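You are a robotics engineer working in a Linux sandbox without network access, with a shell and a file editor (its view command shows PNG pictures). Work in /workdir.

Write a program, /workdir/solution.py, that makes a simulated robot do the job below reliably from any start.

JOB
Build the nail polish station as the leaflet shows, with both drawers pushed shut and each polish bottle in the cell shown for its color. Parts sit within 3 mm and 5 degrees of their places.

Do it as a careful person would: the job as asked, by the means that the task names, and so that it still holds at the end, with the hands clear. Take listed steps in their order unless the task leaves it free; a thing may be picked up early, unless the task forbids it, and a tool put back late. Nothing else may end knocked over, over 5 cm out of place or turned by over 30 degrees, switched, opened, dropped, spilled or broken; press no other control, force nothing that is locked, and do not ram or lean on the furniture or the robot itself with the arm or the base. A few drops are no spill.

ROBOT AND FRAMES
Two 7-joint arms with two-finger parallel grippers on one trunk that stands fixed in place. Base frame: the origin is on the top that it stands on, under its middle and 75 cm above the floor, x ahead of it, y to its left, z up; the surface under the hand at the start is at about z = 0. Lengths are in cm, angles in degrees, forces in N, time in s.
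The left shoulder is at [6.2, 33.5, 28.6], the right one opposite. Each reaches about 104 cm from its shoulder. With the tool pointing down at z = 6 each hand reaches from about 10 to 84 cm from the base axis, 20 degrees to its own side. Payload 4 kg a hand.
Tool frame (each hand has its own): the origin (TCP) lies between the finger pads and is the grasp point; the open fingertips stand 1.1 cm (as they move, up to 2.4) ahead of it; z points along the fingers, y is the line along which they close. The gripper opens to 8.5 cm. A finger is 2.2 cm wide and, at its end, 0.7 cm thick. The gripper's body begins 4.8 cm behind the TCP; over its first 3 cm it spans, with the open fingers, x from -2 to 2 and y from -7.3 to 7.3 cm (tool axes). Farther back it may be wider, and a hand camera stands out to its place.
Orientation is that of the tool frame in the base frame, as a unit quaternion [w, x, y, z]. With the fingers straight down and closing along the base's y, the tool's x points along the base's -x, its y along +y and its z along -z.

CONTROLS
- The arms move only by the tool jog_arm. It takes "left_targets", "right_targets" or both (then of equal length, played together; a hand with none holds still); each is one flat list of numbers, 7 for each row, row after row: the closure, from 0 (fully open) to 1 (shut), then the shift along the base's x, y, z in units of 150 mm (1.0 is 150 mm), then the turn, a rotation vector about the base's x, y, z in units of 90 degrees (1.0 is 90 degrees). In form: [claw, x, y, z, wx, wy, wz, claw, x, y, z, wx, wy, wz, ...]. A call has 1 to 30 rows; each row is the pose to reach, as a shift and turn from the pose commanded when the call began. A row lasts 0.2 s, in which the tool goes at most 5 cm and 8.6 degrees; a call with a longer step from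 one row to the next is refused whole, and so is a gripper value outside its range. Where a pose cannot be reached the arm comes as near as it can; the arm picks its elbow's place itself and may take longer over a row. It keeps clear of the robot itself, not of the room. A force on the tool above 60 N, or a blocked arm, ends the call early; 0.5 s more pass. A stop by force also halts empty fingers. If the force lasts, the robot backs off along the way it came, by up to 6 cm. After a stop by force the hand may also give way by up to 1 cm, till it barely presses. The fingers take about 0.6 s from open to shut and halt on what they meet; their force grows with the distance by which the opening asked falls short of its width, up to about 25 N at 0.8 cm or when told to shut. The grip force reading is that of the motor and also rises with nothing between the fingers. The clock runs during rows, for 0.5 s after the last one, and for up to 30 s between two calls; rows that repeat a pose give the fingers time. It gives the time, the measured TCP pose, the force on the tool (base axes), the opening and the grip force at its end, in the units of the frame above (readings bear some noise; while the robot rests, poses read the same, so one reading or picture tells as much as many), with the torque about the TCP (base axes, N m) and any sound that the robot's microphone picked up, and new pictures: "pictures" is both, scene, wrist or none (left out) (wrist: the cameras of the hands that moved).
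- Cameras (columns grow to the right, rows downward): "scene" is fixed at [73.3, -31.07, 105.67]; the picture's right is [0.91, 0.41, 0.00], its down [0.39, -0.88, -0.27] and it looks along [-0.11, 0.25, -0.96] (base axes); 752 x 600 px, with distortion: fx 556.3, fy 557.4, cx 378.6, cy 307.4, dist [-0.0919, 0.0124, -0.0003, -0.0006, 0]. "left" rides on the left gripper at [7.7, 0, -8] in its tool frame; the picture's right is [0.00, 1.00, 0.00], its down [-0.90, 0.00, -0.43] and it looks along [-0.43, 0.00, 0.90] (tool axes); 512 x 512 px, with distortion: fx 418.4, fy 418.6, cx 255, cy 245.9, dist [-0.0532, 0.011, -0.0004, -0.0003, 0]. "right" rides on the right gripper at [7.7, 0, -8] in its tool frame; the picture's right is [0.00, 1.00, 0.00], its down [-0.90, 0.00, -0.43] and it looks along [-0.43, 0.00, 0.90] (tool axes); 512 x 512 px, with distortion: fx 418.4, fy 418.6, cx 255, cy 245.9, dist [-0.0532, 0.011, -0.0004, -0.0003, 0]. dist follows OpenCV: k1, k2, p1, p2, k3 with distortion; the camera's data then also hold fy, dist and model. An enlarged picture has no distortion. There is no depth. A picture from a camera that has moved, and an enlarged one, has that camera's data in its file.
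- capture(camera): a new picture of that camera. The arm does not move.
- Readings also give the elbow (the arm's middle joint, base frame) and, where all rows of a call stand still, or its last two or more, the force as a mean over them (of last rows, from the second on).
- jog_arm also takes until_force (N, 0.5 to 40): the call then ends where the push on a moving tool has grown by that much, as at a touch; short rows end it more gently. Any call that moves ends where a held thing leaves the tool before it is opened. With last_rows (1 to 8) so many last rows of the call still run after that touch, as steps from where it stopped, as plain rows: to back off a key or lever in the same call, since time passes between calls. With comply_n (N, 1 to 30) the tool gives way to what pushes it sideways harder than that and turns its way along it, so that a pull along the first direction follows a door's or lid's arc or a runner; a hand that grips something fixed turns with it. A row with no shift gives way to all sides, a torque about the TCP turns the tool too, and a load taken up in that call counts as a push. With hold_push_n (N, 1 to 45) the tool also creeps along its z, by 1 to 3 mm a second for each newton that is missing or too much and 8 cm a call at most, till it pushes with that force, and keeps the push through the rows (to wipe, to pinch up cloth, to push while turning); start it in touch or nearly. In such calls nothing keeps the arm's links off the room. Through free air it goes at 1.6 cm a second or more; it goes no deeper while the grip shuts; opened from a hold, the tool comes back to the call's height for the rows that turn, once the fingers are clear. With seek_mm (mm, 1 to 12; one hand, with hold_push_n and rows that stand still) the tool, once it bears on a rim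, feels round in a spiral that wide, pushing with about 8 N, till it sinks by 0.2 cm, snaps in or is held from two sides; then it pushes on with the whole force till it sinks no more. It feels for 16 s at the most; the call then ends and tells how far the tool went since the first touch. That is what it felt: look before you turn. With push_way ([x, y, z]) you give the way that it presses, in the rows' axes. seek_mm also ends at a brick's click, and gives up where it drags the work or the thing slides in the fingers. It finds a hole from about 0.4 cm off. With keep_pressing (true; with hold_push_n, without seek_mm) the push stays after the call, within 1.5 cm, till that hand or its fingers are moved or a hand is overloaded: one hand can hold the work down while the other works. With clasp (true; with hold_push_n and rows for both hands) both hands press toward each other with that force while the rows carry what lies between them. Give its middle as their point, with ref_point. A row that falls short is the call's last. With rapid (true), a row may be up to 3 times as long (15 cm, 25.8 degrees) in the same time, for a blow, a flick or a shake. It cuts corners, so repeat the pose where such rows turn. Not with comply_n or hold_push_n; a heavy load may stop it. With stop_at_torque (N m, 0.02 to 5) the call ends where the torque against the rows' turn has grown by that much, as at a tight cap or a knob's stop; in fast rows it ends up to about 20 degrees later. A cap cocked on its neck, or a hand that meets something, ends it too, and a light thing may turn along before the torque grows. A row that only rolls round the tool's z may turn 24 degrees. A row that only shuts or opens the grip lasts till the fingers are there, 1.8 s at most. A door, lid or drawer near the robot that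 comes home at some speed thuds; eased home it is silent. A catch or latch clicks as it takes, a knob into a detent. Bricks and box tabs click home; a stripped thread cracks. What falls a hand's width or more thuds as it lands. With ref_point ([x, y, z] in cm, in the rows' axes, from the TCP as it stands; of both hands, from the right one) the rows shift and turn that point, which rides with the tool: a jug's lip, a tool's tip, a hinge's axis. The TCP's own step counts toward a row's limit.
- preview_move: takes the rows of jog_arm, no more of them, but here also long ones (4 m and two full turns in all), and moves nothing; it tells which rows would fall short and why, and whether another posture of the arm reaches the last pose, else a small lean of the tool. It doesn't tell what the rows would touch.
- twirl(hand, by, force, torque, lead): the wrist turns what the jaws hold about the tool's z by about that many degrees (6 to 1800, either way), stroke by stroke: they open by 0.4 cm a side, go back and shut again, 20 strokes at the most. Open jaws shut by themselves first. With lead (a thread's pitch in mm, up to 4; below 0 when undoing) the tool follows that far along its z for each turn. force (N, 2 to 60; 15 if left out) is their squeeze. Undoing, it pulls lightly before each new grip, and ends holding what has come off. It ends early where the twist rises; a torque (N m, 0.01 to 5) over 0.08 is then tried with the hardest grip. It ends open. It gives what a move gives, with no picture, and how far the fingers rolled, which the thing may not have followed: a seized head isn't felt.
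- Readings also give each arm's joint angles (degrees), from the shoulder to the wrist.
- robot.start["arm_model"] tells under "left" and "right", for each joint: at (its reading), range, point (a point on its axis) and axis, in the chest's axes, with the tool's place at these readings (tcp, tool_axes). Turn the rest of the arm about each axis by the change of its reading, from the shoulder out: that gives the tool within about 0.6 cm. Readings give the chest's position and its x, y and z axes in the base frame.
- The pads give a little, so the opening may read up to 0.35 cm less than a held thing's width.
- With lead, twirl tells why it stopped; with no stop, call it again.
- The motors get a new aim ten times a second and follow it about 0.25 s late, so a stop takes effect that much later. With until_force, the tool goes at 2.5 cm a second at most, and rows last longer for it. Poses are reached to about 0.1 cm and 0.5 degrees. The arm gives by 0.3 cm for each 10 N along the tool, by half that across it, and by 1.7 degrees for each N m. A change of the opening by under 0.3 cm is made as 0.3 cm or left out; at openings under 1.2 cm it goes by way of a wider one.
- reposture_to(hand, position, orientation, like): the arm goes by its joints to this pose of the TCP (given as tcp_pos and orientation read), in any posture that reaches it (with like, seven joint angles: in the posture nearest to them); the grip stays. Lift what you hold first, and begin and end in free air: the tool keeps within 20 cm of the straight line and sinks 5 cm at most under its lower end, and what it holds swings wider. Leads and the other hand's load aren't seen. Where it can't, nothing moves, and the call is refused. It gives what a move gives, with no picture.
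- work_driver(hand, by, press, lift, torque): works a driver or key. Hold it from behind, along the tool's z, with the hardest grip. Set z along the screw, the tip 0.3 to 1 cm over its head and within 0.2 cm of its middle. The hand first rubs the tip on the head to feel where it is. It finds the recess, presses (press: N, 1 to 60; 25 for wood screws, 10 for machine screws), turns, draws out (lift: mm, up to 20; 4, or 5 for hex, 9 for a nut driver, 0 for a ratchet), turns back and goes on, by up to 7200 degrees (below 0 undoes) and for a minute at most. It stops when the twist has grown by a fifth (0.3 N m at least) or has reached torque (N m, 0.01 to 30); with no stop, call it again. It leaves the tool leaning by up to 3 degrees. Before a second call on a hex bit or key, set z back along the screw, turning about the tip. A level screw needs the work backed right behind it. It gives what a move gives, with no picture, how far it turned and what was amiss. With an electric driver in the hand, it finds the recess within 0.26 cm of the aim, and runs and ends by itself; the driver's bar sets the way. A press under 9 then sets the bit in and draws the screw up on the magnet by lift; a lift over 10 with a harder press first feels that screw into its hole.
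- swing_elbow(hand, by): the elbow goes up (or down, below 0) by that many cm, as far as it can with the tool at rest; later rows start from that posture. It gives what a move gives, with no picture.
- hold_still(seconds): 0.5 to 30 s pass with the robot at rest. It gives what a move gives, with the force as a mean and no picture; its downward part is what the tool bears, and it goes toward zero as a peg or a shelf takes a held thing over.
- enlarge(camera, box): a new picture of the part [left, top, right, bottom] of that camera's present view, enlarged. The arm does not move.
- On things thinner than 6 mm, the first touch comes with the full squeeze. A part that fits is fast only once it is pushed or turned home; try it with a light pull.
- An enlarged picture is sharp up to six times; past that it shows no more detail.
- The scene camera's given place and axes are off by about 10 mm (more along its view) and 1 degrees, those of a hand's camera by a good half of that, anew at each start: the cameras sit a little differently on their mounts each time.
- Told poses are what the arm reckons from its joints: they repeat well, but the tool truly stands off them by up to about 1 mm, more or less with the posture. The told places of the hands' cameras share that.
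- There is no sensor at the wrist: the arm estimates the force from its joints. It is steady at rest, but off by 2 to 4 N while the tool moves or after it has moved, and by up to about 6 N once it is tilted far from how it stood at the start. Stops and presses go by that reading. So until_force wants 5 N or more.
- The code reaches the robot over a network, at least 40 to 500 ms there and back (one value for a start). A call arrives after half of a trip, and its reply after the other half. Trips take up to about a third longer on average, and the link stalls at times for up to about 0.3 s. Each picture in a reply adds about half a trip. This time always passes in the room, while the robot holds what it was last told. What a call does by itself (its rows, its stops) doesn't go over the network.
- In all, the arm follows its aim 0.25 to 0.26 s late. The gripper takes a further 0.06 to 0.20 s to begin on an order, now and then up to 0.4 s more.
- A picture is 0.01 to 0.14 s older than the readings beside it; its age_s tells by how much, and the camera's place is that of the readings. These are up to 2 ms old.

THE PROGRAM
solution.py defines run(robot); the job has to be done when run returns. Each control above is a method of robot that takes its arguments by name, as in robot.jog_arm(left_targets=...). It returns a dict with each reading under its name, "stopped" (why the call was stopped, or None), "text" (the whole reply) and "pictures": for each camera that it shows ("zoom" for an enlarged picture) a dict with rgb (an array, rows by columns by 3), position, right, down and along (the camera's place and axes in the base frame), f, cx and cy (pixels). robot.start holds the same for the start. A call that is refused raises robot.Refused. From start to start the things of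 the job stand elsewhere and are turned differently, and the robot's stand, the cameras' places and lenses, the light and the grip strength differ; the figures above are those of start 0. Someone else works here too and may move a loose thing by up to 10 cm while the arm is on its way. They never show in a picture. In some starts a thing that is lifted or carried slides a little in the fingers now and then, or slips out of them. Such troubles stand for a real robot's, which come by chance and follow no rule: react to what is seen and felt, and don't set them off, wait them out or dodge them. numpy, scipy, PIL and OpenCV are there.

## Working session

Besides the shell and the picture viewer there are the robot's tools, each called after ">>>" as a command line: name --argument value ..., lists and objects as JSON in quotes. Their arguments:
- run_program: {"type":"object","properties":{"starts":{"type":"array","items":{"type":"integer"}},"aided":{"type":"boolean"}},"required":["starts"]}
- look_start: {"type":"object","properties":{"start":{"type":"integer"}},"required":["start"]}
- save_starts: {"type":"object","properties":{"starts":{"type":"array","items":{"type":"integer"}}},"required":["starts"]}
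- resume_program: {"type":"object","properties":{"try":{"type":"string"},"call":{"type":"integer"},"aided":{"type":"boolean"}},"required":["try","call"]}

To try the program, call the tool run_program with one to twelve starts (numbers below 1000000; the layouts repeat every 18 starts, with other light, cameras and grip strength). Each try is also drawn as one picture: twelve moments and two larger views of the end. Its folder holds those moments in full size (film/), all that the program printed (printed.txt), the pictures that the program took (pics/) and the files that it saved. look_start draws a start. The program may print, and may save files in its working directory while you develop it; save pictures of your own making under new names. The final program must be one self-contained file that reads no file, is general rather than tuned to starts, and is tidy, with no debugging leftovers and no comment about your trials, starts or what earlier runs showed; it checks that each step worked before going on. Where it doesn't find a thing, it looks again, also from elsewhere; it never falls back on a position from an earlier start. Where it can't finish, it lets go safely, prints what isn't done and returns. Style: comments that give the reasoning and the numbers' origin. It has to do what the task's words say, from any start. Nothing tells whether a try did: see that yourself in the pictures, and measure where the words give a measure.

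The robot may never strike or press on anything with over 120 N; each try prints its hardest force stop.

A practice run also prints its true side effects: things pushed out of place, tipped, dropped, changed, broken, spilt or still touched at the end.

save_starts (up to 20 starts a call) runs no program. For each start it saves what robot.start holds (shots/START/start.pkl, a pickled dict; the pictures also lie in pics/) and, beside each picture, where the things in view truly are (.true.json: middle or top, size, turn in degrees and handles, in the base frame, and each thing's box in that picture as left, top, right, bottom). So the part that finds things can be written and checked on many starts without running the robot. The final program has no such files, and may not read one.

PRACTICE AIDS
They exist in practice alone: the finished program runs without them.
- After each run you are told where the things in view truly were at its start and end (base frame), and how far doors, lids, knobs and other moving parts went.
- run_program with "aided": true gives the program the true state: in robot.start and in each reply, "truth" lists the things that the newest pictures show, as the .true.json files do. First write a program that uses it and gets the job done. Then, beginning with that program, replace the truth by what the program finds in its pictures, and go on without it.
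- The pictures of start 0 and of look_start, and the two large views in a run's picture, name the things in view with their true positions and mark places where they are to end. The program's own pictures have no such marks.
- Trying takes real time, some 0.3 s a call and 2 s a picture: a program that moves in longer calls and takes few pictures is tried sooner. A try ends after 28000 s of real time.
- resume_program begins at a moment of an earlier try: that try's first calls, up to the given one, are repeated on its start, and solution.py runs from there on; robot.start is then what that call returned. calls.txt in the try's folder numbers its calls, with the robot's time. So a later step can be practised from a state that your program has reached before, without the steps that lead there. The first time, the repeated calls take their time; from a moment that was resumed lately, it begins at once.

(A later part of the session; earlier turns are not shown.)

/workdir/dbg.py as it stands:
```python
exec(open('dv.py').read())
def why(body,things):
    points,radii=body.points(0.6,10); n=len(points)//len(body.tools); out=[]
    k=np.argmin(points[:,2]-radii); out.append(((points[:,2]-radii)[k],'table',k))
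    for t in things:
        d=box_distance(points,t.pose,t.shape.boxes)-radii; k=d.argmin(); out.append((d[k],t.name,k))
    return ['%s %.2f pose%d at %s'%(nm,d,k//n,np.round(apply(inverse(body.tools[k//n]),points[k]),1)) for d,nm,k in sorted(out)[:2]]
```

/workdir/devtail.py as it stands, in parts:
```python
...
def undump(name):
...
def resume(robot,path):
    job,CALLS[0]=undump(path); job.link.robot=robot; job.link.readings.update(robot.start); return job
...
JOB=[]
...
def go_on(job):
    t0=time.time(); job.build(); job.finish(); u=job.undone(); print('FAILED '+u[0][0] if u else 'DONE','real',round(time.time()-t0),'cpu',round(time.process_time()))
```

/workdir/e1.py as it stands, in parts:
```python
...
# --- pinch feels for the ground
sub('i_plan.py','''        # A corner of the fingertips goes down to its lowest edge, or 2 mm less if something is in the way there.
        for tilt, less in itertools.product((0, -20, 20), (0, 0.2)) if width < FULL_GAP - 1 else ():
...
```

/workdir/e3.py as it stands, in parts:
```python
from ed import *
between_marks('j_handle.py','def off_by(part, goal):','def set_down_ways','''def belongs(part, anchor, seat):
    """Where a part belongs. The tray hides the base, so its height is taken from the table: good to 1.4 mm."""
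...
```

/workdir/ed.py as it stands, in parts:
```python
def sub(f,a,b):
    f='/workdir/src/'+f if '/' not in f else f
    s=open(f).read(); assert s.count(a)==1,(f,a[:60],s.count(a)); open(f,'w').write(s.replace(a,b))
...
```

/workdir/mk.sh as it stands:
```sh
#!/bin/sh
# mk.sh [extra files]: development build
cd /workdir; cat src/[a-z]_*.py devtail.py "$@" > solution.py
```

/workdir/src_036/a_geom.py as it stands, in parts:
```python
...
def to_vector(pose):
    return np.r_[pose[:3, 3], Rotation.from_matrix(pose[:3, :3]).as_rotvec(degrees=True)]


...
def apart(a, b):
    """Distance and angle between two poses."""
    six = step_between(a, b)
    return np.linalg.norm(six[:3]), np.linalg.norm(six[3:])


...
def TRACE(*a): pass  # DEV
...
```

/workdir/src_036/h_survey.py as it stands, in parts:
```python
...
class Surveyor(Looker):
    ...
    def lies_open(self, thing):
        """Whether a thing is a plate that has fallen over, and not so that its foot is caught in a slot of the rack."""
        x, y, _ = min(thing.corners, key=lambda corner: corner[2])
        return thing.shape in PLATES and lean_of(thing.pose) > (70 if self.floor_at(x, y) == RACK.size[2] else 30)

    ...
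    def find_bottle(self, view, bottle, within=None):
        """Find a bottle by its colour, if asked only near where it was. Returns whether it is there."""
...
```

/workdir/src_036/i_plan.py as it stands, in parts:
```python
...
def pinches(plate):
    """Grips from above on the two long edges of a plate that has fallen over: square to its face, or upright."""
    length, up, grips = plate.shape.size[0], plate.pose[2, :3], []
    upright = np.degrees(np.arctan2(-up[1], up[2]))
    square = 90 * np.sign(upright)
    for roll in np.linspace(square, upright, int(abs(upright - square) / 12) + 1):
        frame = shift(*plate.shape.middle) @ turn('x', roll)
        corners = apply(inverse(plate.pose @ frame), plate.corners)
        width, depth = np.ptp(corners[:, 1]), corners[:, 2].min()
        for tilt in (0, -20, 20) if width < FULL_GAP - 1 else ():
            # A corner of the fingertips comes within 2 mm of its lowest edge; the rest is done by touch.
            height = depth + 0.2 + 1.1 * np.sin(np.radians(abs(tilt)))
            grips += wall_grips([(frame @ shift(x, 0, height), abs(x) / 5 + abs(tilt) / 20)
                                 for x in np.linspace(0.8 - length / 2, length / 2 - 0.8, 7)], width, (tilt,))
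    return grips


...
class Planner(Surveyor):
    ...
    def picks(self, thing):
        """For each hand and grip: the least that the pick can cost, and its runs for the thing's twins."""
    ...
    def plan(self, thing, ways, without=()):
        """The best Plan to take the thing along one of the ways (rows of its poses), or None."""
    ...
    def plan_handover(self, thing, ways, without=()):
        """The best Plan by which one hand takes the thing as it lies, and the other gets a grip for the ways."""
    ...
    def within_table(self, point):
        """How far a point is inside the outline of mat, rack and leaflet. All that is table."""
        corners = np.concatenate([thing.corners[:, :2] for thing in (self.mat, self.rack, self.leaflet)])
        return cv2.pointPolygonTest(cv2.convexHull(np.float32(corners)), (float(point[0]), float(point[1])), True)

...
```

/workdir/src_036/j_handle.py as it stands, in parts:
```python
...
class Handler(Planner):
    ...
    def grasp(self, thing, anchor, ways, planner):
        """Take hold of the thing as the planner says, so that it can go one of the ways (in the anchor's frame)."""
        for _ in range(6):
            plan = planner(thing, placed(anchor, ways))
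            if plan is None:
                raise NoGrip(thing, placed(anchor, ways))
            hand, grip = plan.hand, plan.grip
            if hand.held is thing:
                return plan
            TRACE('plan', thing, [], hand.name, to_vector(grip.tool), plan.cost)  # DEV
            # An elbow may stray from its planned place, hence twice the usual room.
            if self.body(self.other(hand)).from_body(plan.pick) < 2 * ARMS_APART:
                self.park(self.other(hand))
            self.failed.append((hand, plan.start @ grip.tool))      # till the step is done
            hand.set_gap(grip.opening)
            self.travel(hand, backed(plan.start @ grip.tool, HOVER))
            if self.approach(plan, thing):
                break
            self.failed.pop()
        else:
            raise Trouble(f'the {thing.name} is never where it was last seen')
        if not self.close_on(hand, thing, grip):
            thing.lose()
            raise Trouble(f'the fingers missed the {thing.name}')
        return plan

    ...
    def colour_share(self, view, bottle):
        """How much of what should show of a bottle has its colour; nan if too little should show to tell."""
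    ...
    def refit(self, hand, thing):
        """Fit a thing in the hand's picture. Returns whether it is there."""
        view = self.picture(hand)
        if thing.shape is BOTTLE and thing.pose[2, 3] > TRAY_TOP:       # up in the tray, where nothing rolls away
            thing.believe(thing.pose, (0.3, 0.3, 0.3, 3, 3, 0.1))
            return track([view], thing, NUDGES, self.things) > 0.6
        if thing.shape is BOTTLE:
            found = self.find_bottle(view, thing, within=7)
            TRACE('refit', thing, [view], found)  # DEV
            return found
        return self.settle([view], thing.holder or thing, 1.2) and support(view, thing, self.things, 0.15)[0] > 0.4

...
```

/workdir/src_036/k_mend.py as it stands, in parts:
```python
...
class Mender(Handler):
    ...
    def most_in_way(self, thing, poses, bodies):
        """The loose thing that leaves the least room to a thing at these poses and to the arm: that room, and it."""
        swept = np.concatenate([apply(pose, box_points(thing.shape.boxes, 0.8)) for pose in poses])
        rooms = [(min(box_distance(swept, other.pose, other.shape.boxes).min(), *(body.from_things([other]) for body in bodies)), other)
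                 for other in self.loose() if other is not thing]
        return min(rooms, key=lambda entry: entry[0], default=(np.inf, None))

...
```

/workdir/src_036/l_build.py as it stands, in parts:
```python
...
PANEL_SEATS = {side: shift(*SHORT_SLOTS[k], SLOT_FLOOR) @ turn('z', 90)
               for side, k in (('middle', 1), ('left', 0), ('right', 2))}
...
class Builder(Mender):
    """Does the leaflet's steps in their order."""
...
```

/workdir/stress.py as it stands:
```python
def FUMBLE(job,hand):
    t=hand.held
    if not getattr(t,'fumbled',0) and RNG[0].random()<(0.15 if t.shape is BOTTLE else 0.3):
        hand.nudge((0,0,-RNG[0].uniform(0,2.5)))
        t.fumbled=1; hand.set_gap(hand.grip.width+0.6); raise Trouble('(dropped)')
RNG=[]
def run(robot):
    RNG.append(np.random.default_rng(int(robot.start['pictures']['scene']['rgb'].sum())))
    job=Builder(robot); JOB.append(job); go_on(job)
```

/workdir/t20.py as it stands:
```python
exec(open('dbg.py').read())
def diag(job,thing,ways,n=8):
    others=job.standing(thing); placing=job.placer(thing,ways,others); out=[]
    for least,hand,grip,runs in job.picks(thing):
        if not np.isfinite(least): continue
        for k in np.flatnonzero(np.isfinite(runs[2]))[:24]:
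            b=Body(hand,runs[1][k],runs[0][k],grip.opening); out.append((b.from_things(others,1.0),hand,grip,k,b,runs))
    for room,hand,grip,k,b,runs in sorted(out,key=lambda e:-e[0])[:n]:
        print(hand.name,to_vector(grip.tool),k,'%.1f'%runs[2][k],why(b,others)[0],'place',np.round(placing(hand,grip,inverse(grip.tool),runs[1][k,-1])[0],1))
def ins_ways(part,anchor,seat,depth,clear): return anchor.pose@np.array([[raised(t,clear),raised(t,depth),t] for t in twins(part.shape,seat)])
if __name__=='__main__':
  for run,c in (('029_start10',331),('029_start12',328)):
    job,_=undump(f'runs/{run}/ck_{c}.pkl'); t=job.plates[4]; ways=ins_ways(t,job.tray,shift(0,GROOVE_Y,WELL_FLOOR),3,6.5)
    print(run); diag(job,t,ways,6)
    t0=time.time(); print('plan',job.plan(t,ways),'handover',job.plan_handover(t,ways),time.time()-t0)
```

View /workdir/v/a.jpg

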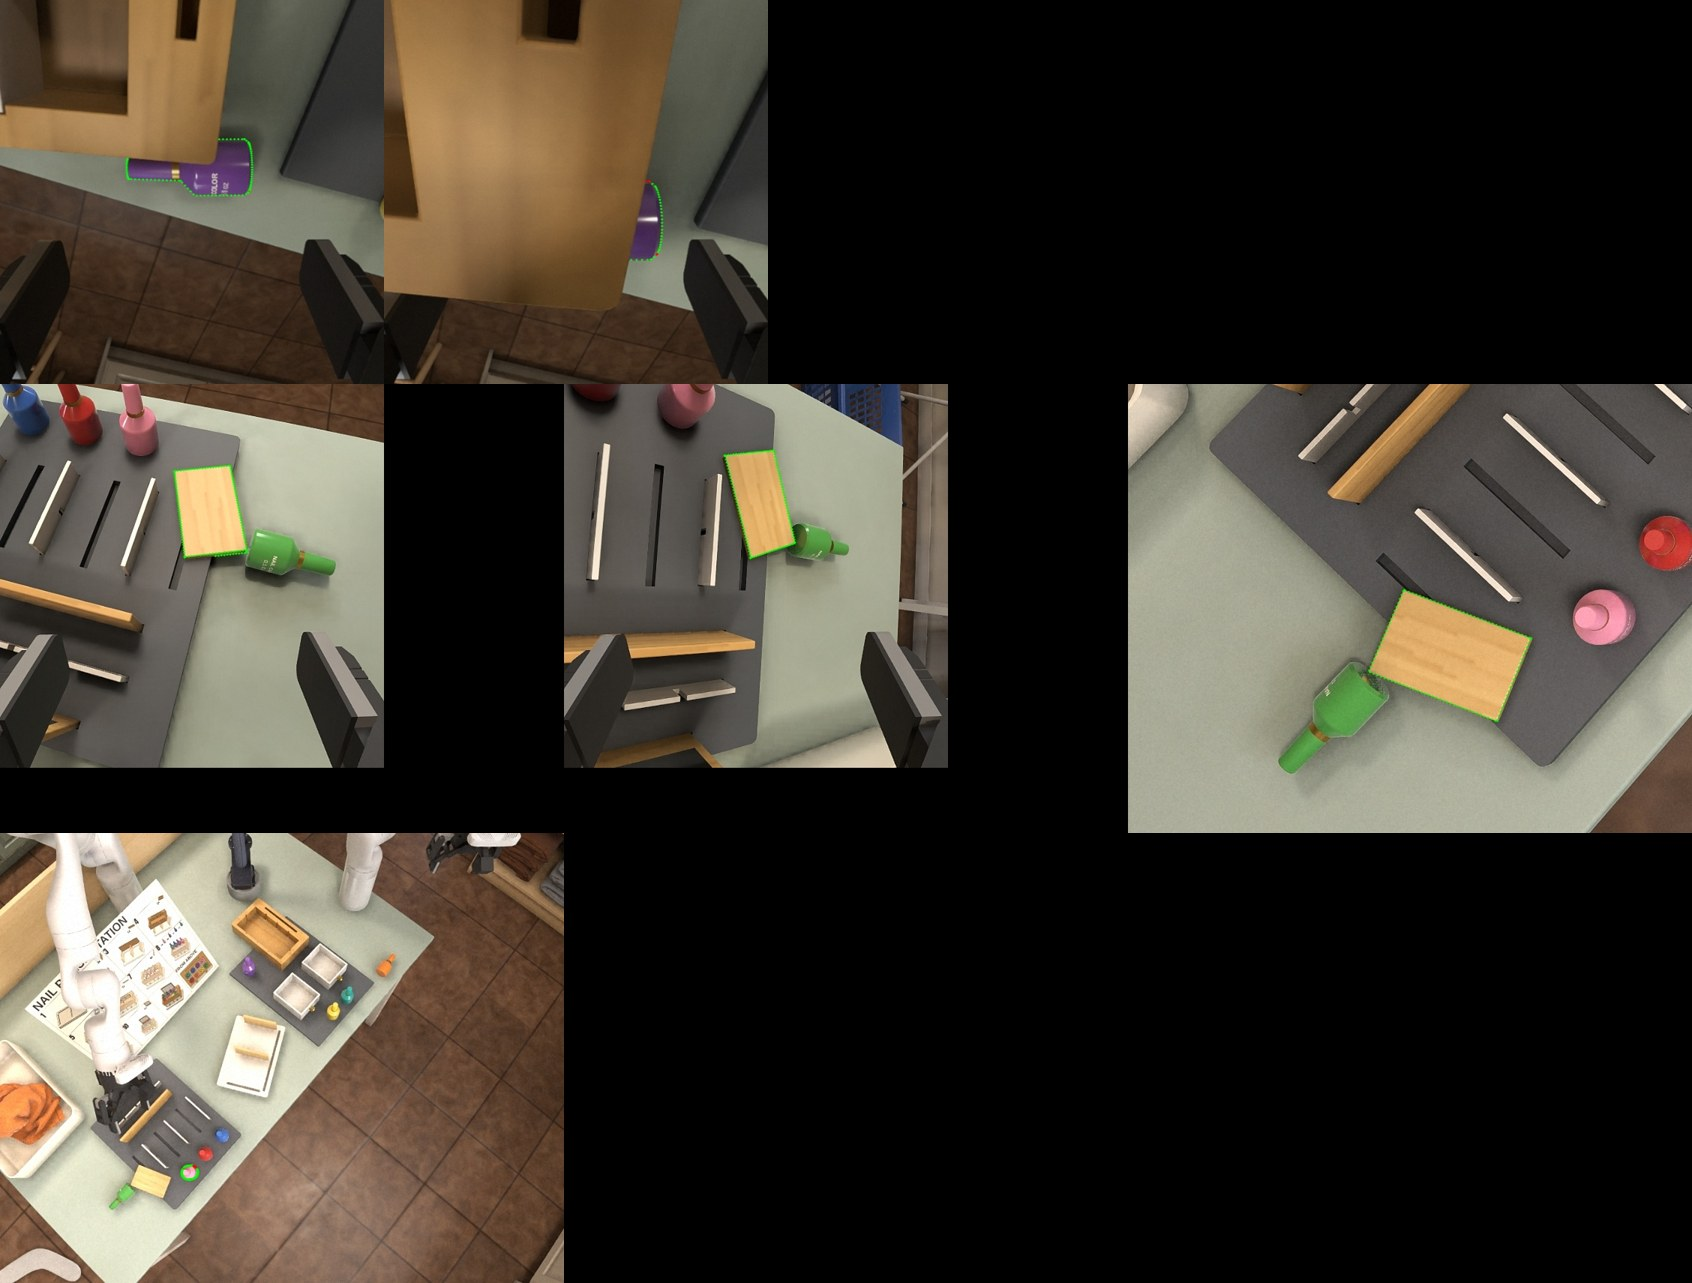

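```bash
cd /workdir; cat > t33.py <<'E'
exec(open('t20.py').read().split("if __name__")[0])
job,_=undump('runs/036_start70/ck_173.pkl'); t=job.plates[2]
print(t.middle, job.lies_open(t), len(pinches(t)))
ways=ins_ways(t,job.base,PANEL_SEATS['right'],1,6.5)
diag(job,t,ways,8)
print([ (h.name,to_vector(g.tool).round(1).tolist()) for l,h,g,r in job.picks(t) if np.isfinite(l)][:10])
print(job.within_table(t.middle))
E
python t33.py
```

```text
[84.47 -27.44 1.52] True 42
[]
1.324488260517612
```

```bash
cd /workdir; python - <<'E'
from ed import *
sub('i_plan.py',"for tilt in (0, -20, 20) if width","for tilt in (0, -20, 20, -35, 35) if width")
E
cat >> t33.py <<'E'
t0=time.time(); p=job.plan(t,ways); print('plan',p and (p.hand.name,p.cost),time.time()-t0)
loose=job.loose()
p=job.plan_handover(t,ways); print('handover',p and (p.hand.name,p.cost),time.time()-t0)
p=job.plan_handover(t,ways,loose); print('handover without',p and (p.hand.name,p.cost,job.most_in_way(t,ways[0],[p.pick,p.place])[1].name),time.time()-t0)
E
python t33.py; grep -l "ground" runs/036_*/trace.txt; grep -h " ground \| shove \| stand \| meeting " runs/036_*/trace.txt | cut -c1-150
```

```text
[84.47 -27.44 1.52] True 70
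right [-1.15 -2.17 2.7 -86.94 27.41 -27.41] 0 2.0 short divider 0.60 pose4 at [0.6 -4.9 0.9] place inf
right [-2.36 -2.17 2.7 -86.94 27.41 -27.41] 0 1.8 green bottle -0.16 pose4 at [-1.1 4 0.9] place inf
right [-1.15 -2.17 2.7 33.83 107.28 107.28] 0 2.1 basket -0.35 pose2 at [9.9 1.8 -8.3] place inf
right [-3.58 -2.17 2.7 -86.94 27.41 -27.41] 0 1.6 green bottle -0.72 pose4 at [-1.1 4.2 1.1] place inf
right [-2.36 -2.17 2.7 33.83 107.28 107.28] 0 1.9 basket -0.96 pose3 at [9.9 1.8 -12.5] place inf
right [-4.8 -2.17 2.7 -86.94 27.41 -27.41] 0 1.4 green bottle -1.15 pose4 at [-1.1 4.1 1.6] place inf
right [-3.58 -2.17 2.7 33.83 107.28 107.28] 0 1.7 basket -1.90 pose3 at [9.9 1.8 -12.5] place inf
right [-4.8 -2.17 2.7 33.83 107.28 107.28] 0 1.6 basket -2.48 pose3 at [9.9 1.8 -11.1] place inf
[('right', [-1.1, -2.2, 2.7, -86.9, 27.4, -27.4]), ('right', [-2.4, -2.2, 2.7, -86.9, 27.4, -27.4]), ('right', [-3.6, -2.2, 2.7, -86.9, 27.4, -27.4]), ('right', [-1.1, -2.2, 2.7, 33.8, 107.3, 107.3]), ('right', [-2.4, -2.2, 2.7, 33.8, 107.3, 107.3]), ('right', [-4.8, -2.2, 2.7, -86.9, 27.4, -27.4]), ('right', [-3.6, -2.2, 2.7, 33.8, 107.3, 107.3]), ('right', [-4.8, -2.2, 2.7, 33.8, 107.3, 107.3])]
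1.324488260517612
plan None 0.17058825492858887
handover ('right', np.float64(7.236515202482452)) 2.045504331588745
handover without ('right', np.float64(5.540466749574519), 'green bottle') 3.175842046737671
runs/036_start63/trace.txt
runs/036_start71/trace.txt
631 c675 t1530 meeting orange bottle [39 -2.81 25.93 -94.15 -94.15 -49.01] [-0 0 7.3 0 180 0]
154 c161 t368 ground short panel [0.04 0.06 0.55 0.39 -0.12 -0.1] None
156 c164 t373 meeting short panel [37.33 -2.2 27.28 -135 -0 -0] [-0 0 5.41 0 180 0]
458 c532 t1023 meeting teal bottle [39 -2.81 25.93 -94.15 94.15 49.01] [-0 0 7.3 0 180 0]
202 c231 t517 ground long panel [-0.01 -0.05 0.5 0.11 0.06 0.02] None
204 c234 t523 meeting long panel [58.73 -1.63 28.05 -10.88 148.9 61.68] [-2.6 0 5.41 0 180 0]
536 c634 t1360 meeting blue bottle [47 -2.69 26.35 -110.4 -110.4 -29.58] [-0 0 7.3 0 180 0]
431 c464 t882 meeting blue bottle [47 -2.69 26.35 -110.4 -110.4 -29.58] [-0 0 7.3 0 180 0]
417 c485 t1118 meeting teal bottle [39 -2.81 25.93 -94.15 94.15 49.01] [-0 0 7.3 0 180 0]
481 c550 t1257 meeting blue bottle [47 2.69 26.35 110.4 110.4 -29.58] [-0 0 7.3 0 180 0]
547 c617 t1431 meeting purple bottle [55 2.43 25.68 100.84 -100.84 41.77] [-0 0 7.3 0 180 0]
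```

```bash
cd /workdir; python - <<'E'
from ed import *
sub('i_plan.py',"for tilt in (0, -20, 20, -35, 35) if width","for tilt in (0, -20, 20, -35, 35, -50, 50) if width")
sub('j_handle.py',"""            found = self.find_bottle(view, thing, within=7)
            TRACE('refit', thing, [view], found)  # DEV
            return found
""","""            TRACE('refit', thing, [view], self.colour_share(view, thing))  # DEV
            # Beside the station, the tray may hide it from a camera that has come so low.
            return self.find_bottle(view, thing, within=7) or np.isnan(self.colour_share(view, thing))
""")
sub('j_handle.py',"""            self.failed.pop()
""","""            if apart(thing.pose, plan.start)[0] > 0.5:      # the pick itself was not at fault
                self.failed.pop()
""")
E
cat x1.py; python t33.py | tail -3; grep -n "CK" runs/036_start68/trace.txt | grep -n "blue"; head -3 runs/036_start70/calls.txt
```

```text
def run(robot):
    job=resume(robot,'/workdir/runs/032_start32/ck_401.pkl'); JOB.append(job)
    hand=next(h for h in job.hands if h.held); part=hand.held; anchor=job.tray
    seat=min(twins(part.shape,shift(4.25,GROOVE_Y,WELL_FLOOR)@turn('z',90)),key=lambda s:apart(anchor.pose@s,part.pose)[1])
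    print('joints',hand.joints,'tool',to_vector(hand.tool),'grip',to_vector(hand.grip.tool),'part in seat',to_vector(inverse(anchor.pose@seat)@part.pose))
    job.carry(hand,raised(anchor.pose@seat,3.8),0.8); job.measure(hand,anchor)
    job.feed(hand,raised(anchor.pose@seat,3),1)
    job.measure(hand,anchor); print('in',to_vector(inverse(anchor.pose@seat)@part.pose))
    z0=hand.told[2,3]
    job.lower(hand,anchor.pose@seat); print(job.link.readings['text'][:700]); print('dz',hand.told[2,3]-z0)
    job.measure(hand,anchor); print('in',to_vector(inverse(anchor.pose@seat)@part.pose))
    for k in range(8):
        s=hand.nudge((0,0,-0.15)); f=hand.reading('wrist_force')
        print(k,'dz %.2f'%(hand.told[2,3]-z0),f,hand.reading('torque'),hand.joints,s)
        if np.linalg.norm(f)>14: break
    job.measure(hand,anchor); print('in',to_vector(inverse(anchor.pose@seat)@part.pose))
    strip([job.picture().rgb,job.picture(job.other(hand)).rgb,job.side_view(hand,[part]).rgb,job.close_up(None,box_about(part.middle,9)).rgb],'x.jpg',2)
plan None 0.3441760540008545
handover ('right', np.float64(7.236515202482452)) 2.214073657989502
handover without ('right', np.float64(5.540466749574519), 'green bottle') 3.372131109237671
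32:485:485 c566 t1057 CK  over blue bottle
33:497:497 c577 t1070 CK  the blue bottle
1 1.4 s jog_arm
2 2.5 s jog_arm
3 8.8 s reposture_to
```

```bash
cd /workdir; cat > x2.py <<'E'
def run(robot):
    path,last={True:('036_start68/ck_577','purple'),False:('036_start70/ck_173','right panel')}[robot.start['time_s']>800]
    job=resume(robot,'/workdir/runs/%s.pkl'%path); JOB.append(job)
    _u=Builder.undone; Builder.undone=lambda s: [u for u in _u(s) if last in u[0]]
    go_on(job)
E
./mk.sh x2.py
```

```text
(no output)
```

>>> resume_program --try "036_start70" --call 173

```text
start 70: the program ran to its end; ended at 418 s after 54 calls; force stops 0; side effects: none; picture: runs/037_start70/film.png
truly, at the start (base frame, cm): station base middle [54.7, -2.4, 0.9], turned -18.0 degrees; short panel middle [81.2, -29.1, 3.1], turned 135.0 degrees; short panel middle [75.5, -23.5, 3.1], turned 135.0 degrees; short panel middle [69.9, -17.8, 3.1], turned 135.0 degrees; long panel middle [68.2, -27.9, 3.1], turned 135.0 degrees; bamboo tray middle [18.4, 6.8, 2.8], turned 44.0 degrees; small drawer middle [38.7, 13.2, 2.7], turned 135.0 degrees; small drawer middle [30.2, 21.7, 2.7], turned 135.0 degrees; long divider middle [65.4, -30.8, 1.9], turned 135.0 degrees; short divider middle [78.3, -26.3, 1.9], turned 135.0 degrees; short divider middle [72.7, -20.6, 1.9], turned 135.0 degrees; short divider middle [67.0, -15.0, 1.9], turned 135.0 degrees; polish bottle middle [78.6, -13.3, 4.8], turned 135.0 degrees; polish bottle middle [29.6, 39.5, 1.7], turned -130.0 degrees; polish bottle middle [43.5, 22.3, 4.4], turned 135.0 degrees; polish bottle middle [88.0, -35.2, 1.7], turned -137.0 degrees
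truly, at the end (base frame, cm): station base middle [53.7, -0.5, 0.9], turned -18.0 degrees; short panel middle [62.2, -3.1, 3.5], turned -18.0 degrees; short panel middle [45.4, 2.4, 3.5], turned 162.0 degrees; short panel middle [53.8, -0.3, 3.5], turned 162.0 degrees; long panel middle [68.2, -27.9, 3.1], turned 135.0 degrees; bamboo tray middle [18.4, 6.8, 2.8], turned 44.0 degrees; small drawer middle [38.7, 13.2, 2.7], turned 135.0 degrees; small drawer middle [30.2, 21.7, 2.7], turned 135.0 degrees; long divider middle [65.4, -30.8, 1.9], turned 135.0 degrees; short divider middle [78.3, -26.3, 1.9], turned 135.0 degrees; short divider middle [72.7, -20.6, 1.9], turned 135.0 degrees; short divider middle [67.0, -15.0, 1.9], turned 135.0 degrees; polish bottle middle [78.6, -13.3, 4.8], turned 135.0 degrees; polish bottle middle [29.6, 39.5, 1.7], turned -130.0 degrees; polish bottle middle [43.5, 22.3, 4.4], turned 135.0 degrees; polish bottle middle [88.0, -35.2, 1.7], turned -137.0 degrees
the right panel: no grip on the short panel suits both where it is and where it goes
DONE real 144 cpu 10
```

>>> resume_program --try "036_start68" --call 577

```text
start 68: the program ran to its end; ended at 1202 s after 59 calls; force stops 0; side effects: none; picture: runs/038_start68/film.png
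truly, at the start (base frame, cm): station base middle [54.8, -6.7, 0.9], turned 23.0 degrees; short panel middle [51.8, -43.0, 3.1], turned 90.0 degrees; short panel middle [51.8, -35.0, 3.1], turned 90.0 degrees; short panel middle [51.8, -27.0, 3.1], turned 90.0 degrees; long panel middle [43.5, -33.0, 3.1], turned 90.0 degrees; bamboo tray middle [31.1, 30.6, 2.8], turned -18.0 degrees; small drawer middle [50.2, 18.2, 2.7], turned 93.0 degrees; small drawer middle [49.5, 30.2, 2.7], turned 93.0 degrees; long divider middle [39.5, -33.0, 1.9], turned 90.0 degrees; short divider middle [51.8, -39.0, 1.9], turned 90.0 degrees; short divider middle [51.8, -31.0, 1.9], turned 90.0 degrees; short divider middle [51.8, -23.0, 1.9], turned 90.0 degrees; polish bottle middle [61.2, -30.0, 4.8], turned 90.0 degrees; polish bottle middle [59.1, 33.7, 4.4], turned 93.0 degrees; polish bottle middle [62.3, 21.2, 4.4], turned 127.0 degrees; polish bottle middle [61.2, -42.0, 4.8], turned 90.0 degrees
truly, at the end (base frame, cm): station base middle [52.8, -2.2, 0.9], turned 14.0 degrees; short panel middle [44.2, -4.1, 3.5], turned 14.0 degrees; long panel middle [51.4, 3.2, 3.5], turned -166.0 degrees; bamboo tray middle [52.6, -1.5, 7.8], turned 13.0 degrees; small drawer middle [57.1, -1.6, 3.7], turned 14.0 degrees; small drawer middle [48.5, -3.7, 3.7], turned 14.0 degrees; long divider middle [52.9, -2.5, 8.3], turned -167.0 degrees; short divider middle [57.0, -1.5, 8.3], turned -167.0 degrees; short divider middle [52.9, -2.5, 8.3], turned -167.0 degrees; short divider middle [48.7, -3.5, 8.3], turned -167.0 degrees; polish bottle middle [61.2, -30.0, 4.8], turned 90.0 degrees; polish bottle middle [59.1, 33.7, 4.4], turned 93.0 degrees; polish bottle middle [62.3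, 21.2, 4.4], turned 127.0 degrees; polish bottle middle [61.2, -42.0, 4.8], turned 90.0 degrees; polish bottle middle [46.2, -1.9, 10.4], turned 91.0 degrees; polish bottle middle [50.3, -0.9, 10.4], turned 179.0 degrees
the purple bottle: no grip on the purple bottle suits both where it is and where it goes
DONE real 170 cpu 39
```

```bash
cd /workdir; ./mk.sh stress.py; rm -rf src_039; cp -r src src_039; rm -rf runs/02[0-9]_* runs/01[0-9]_*/pics; du -sh runs
```

```text
14G	runs
```

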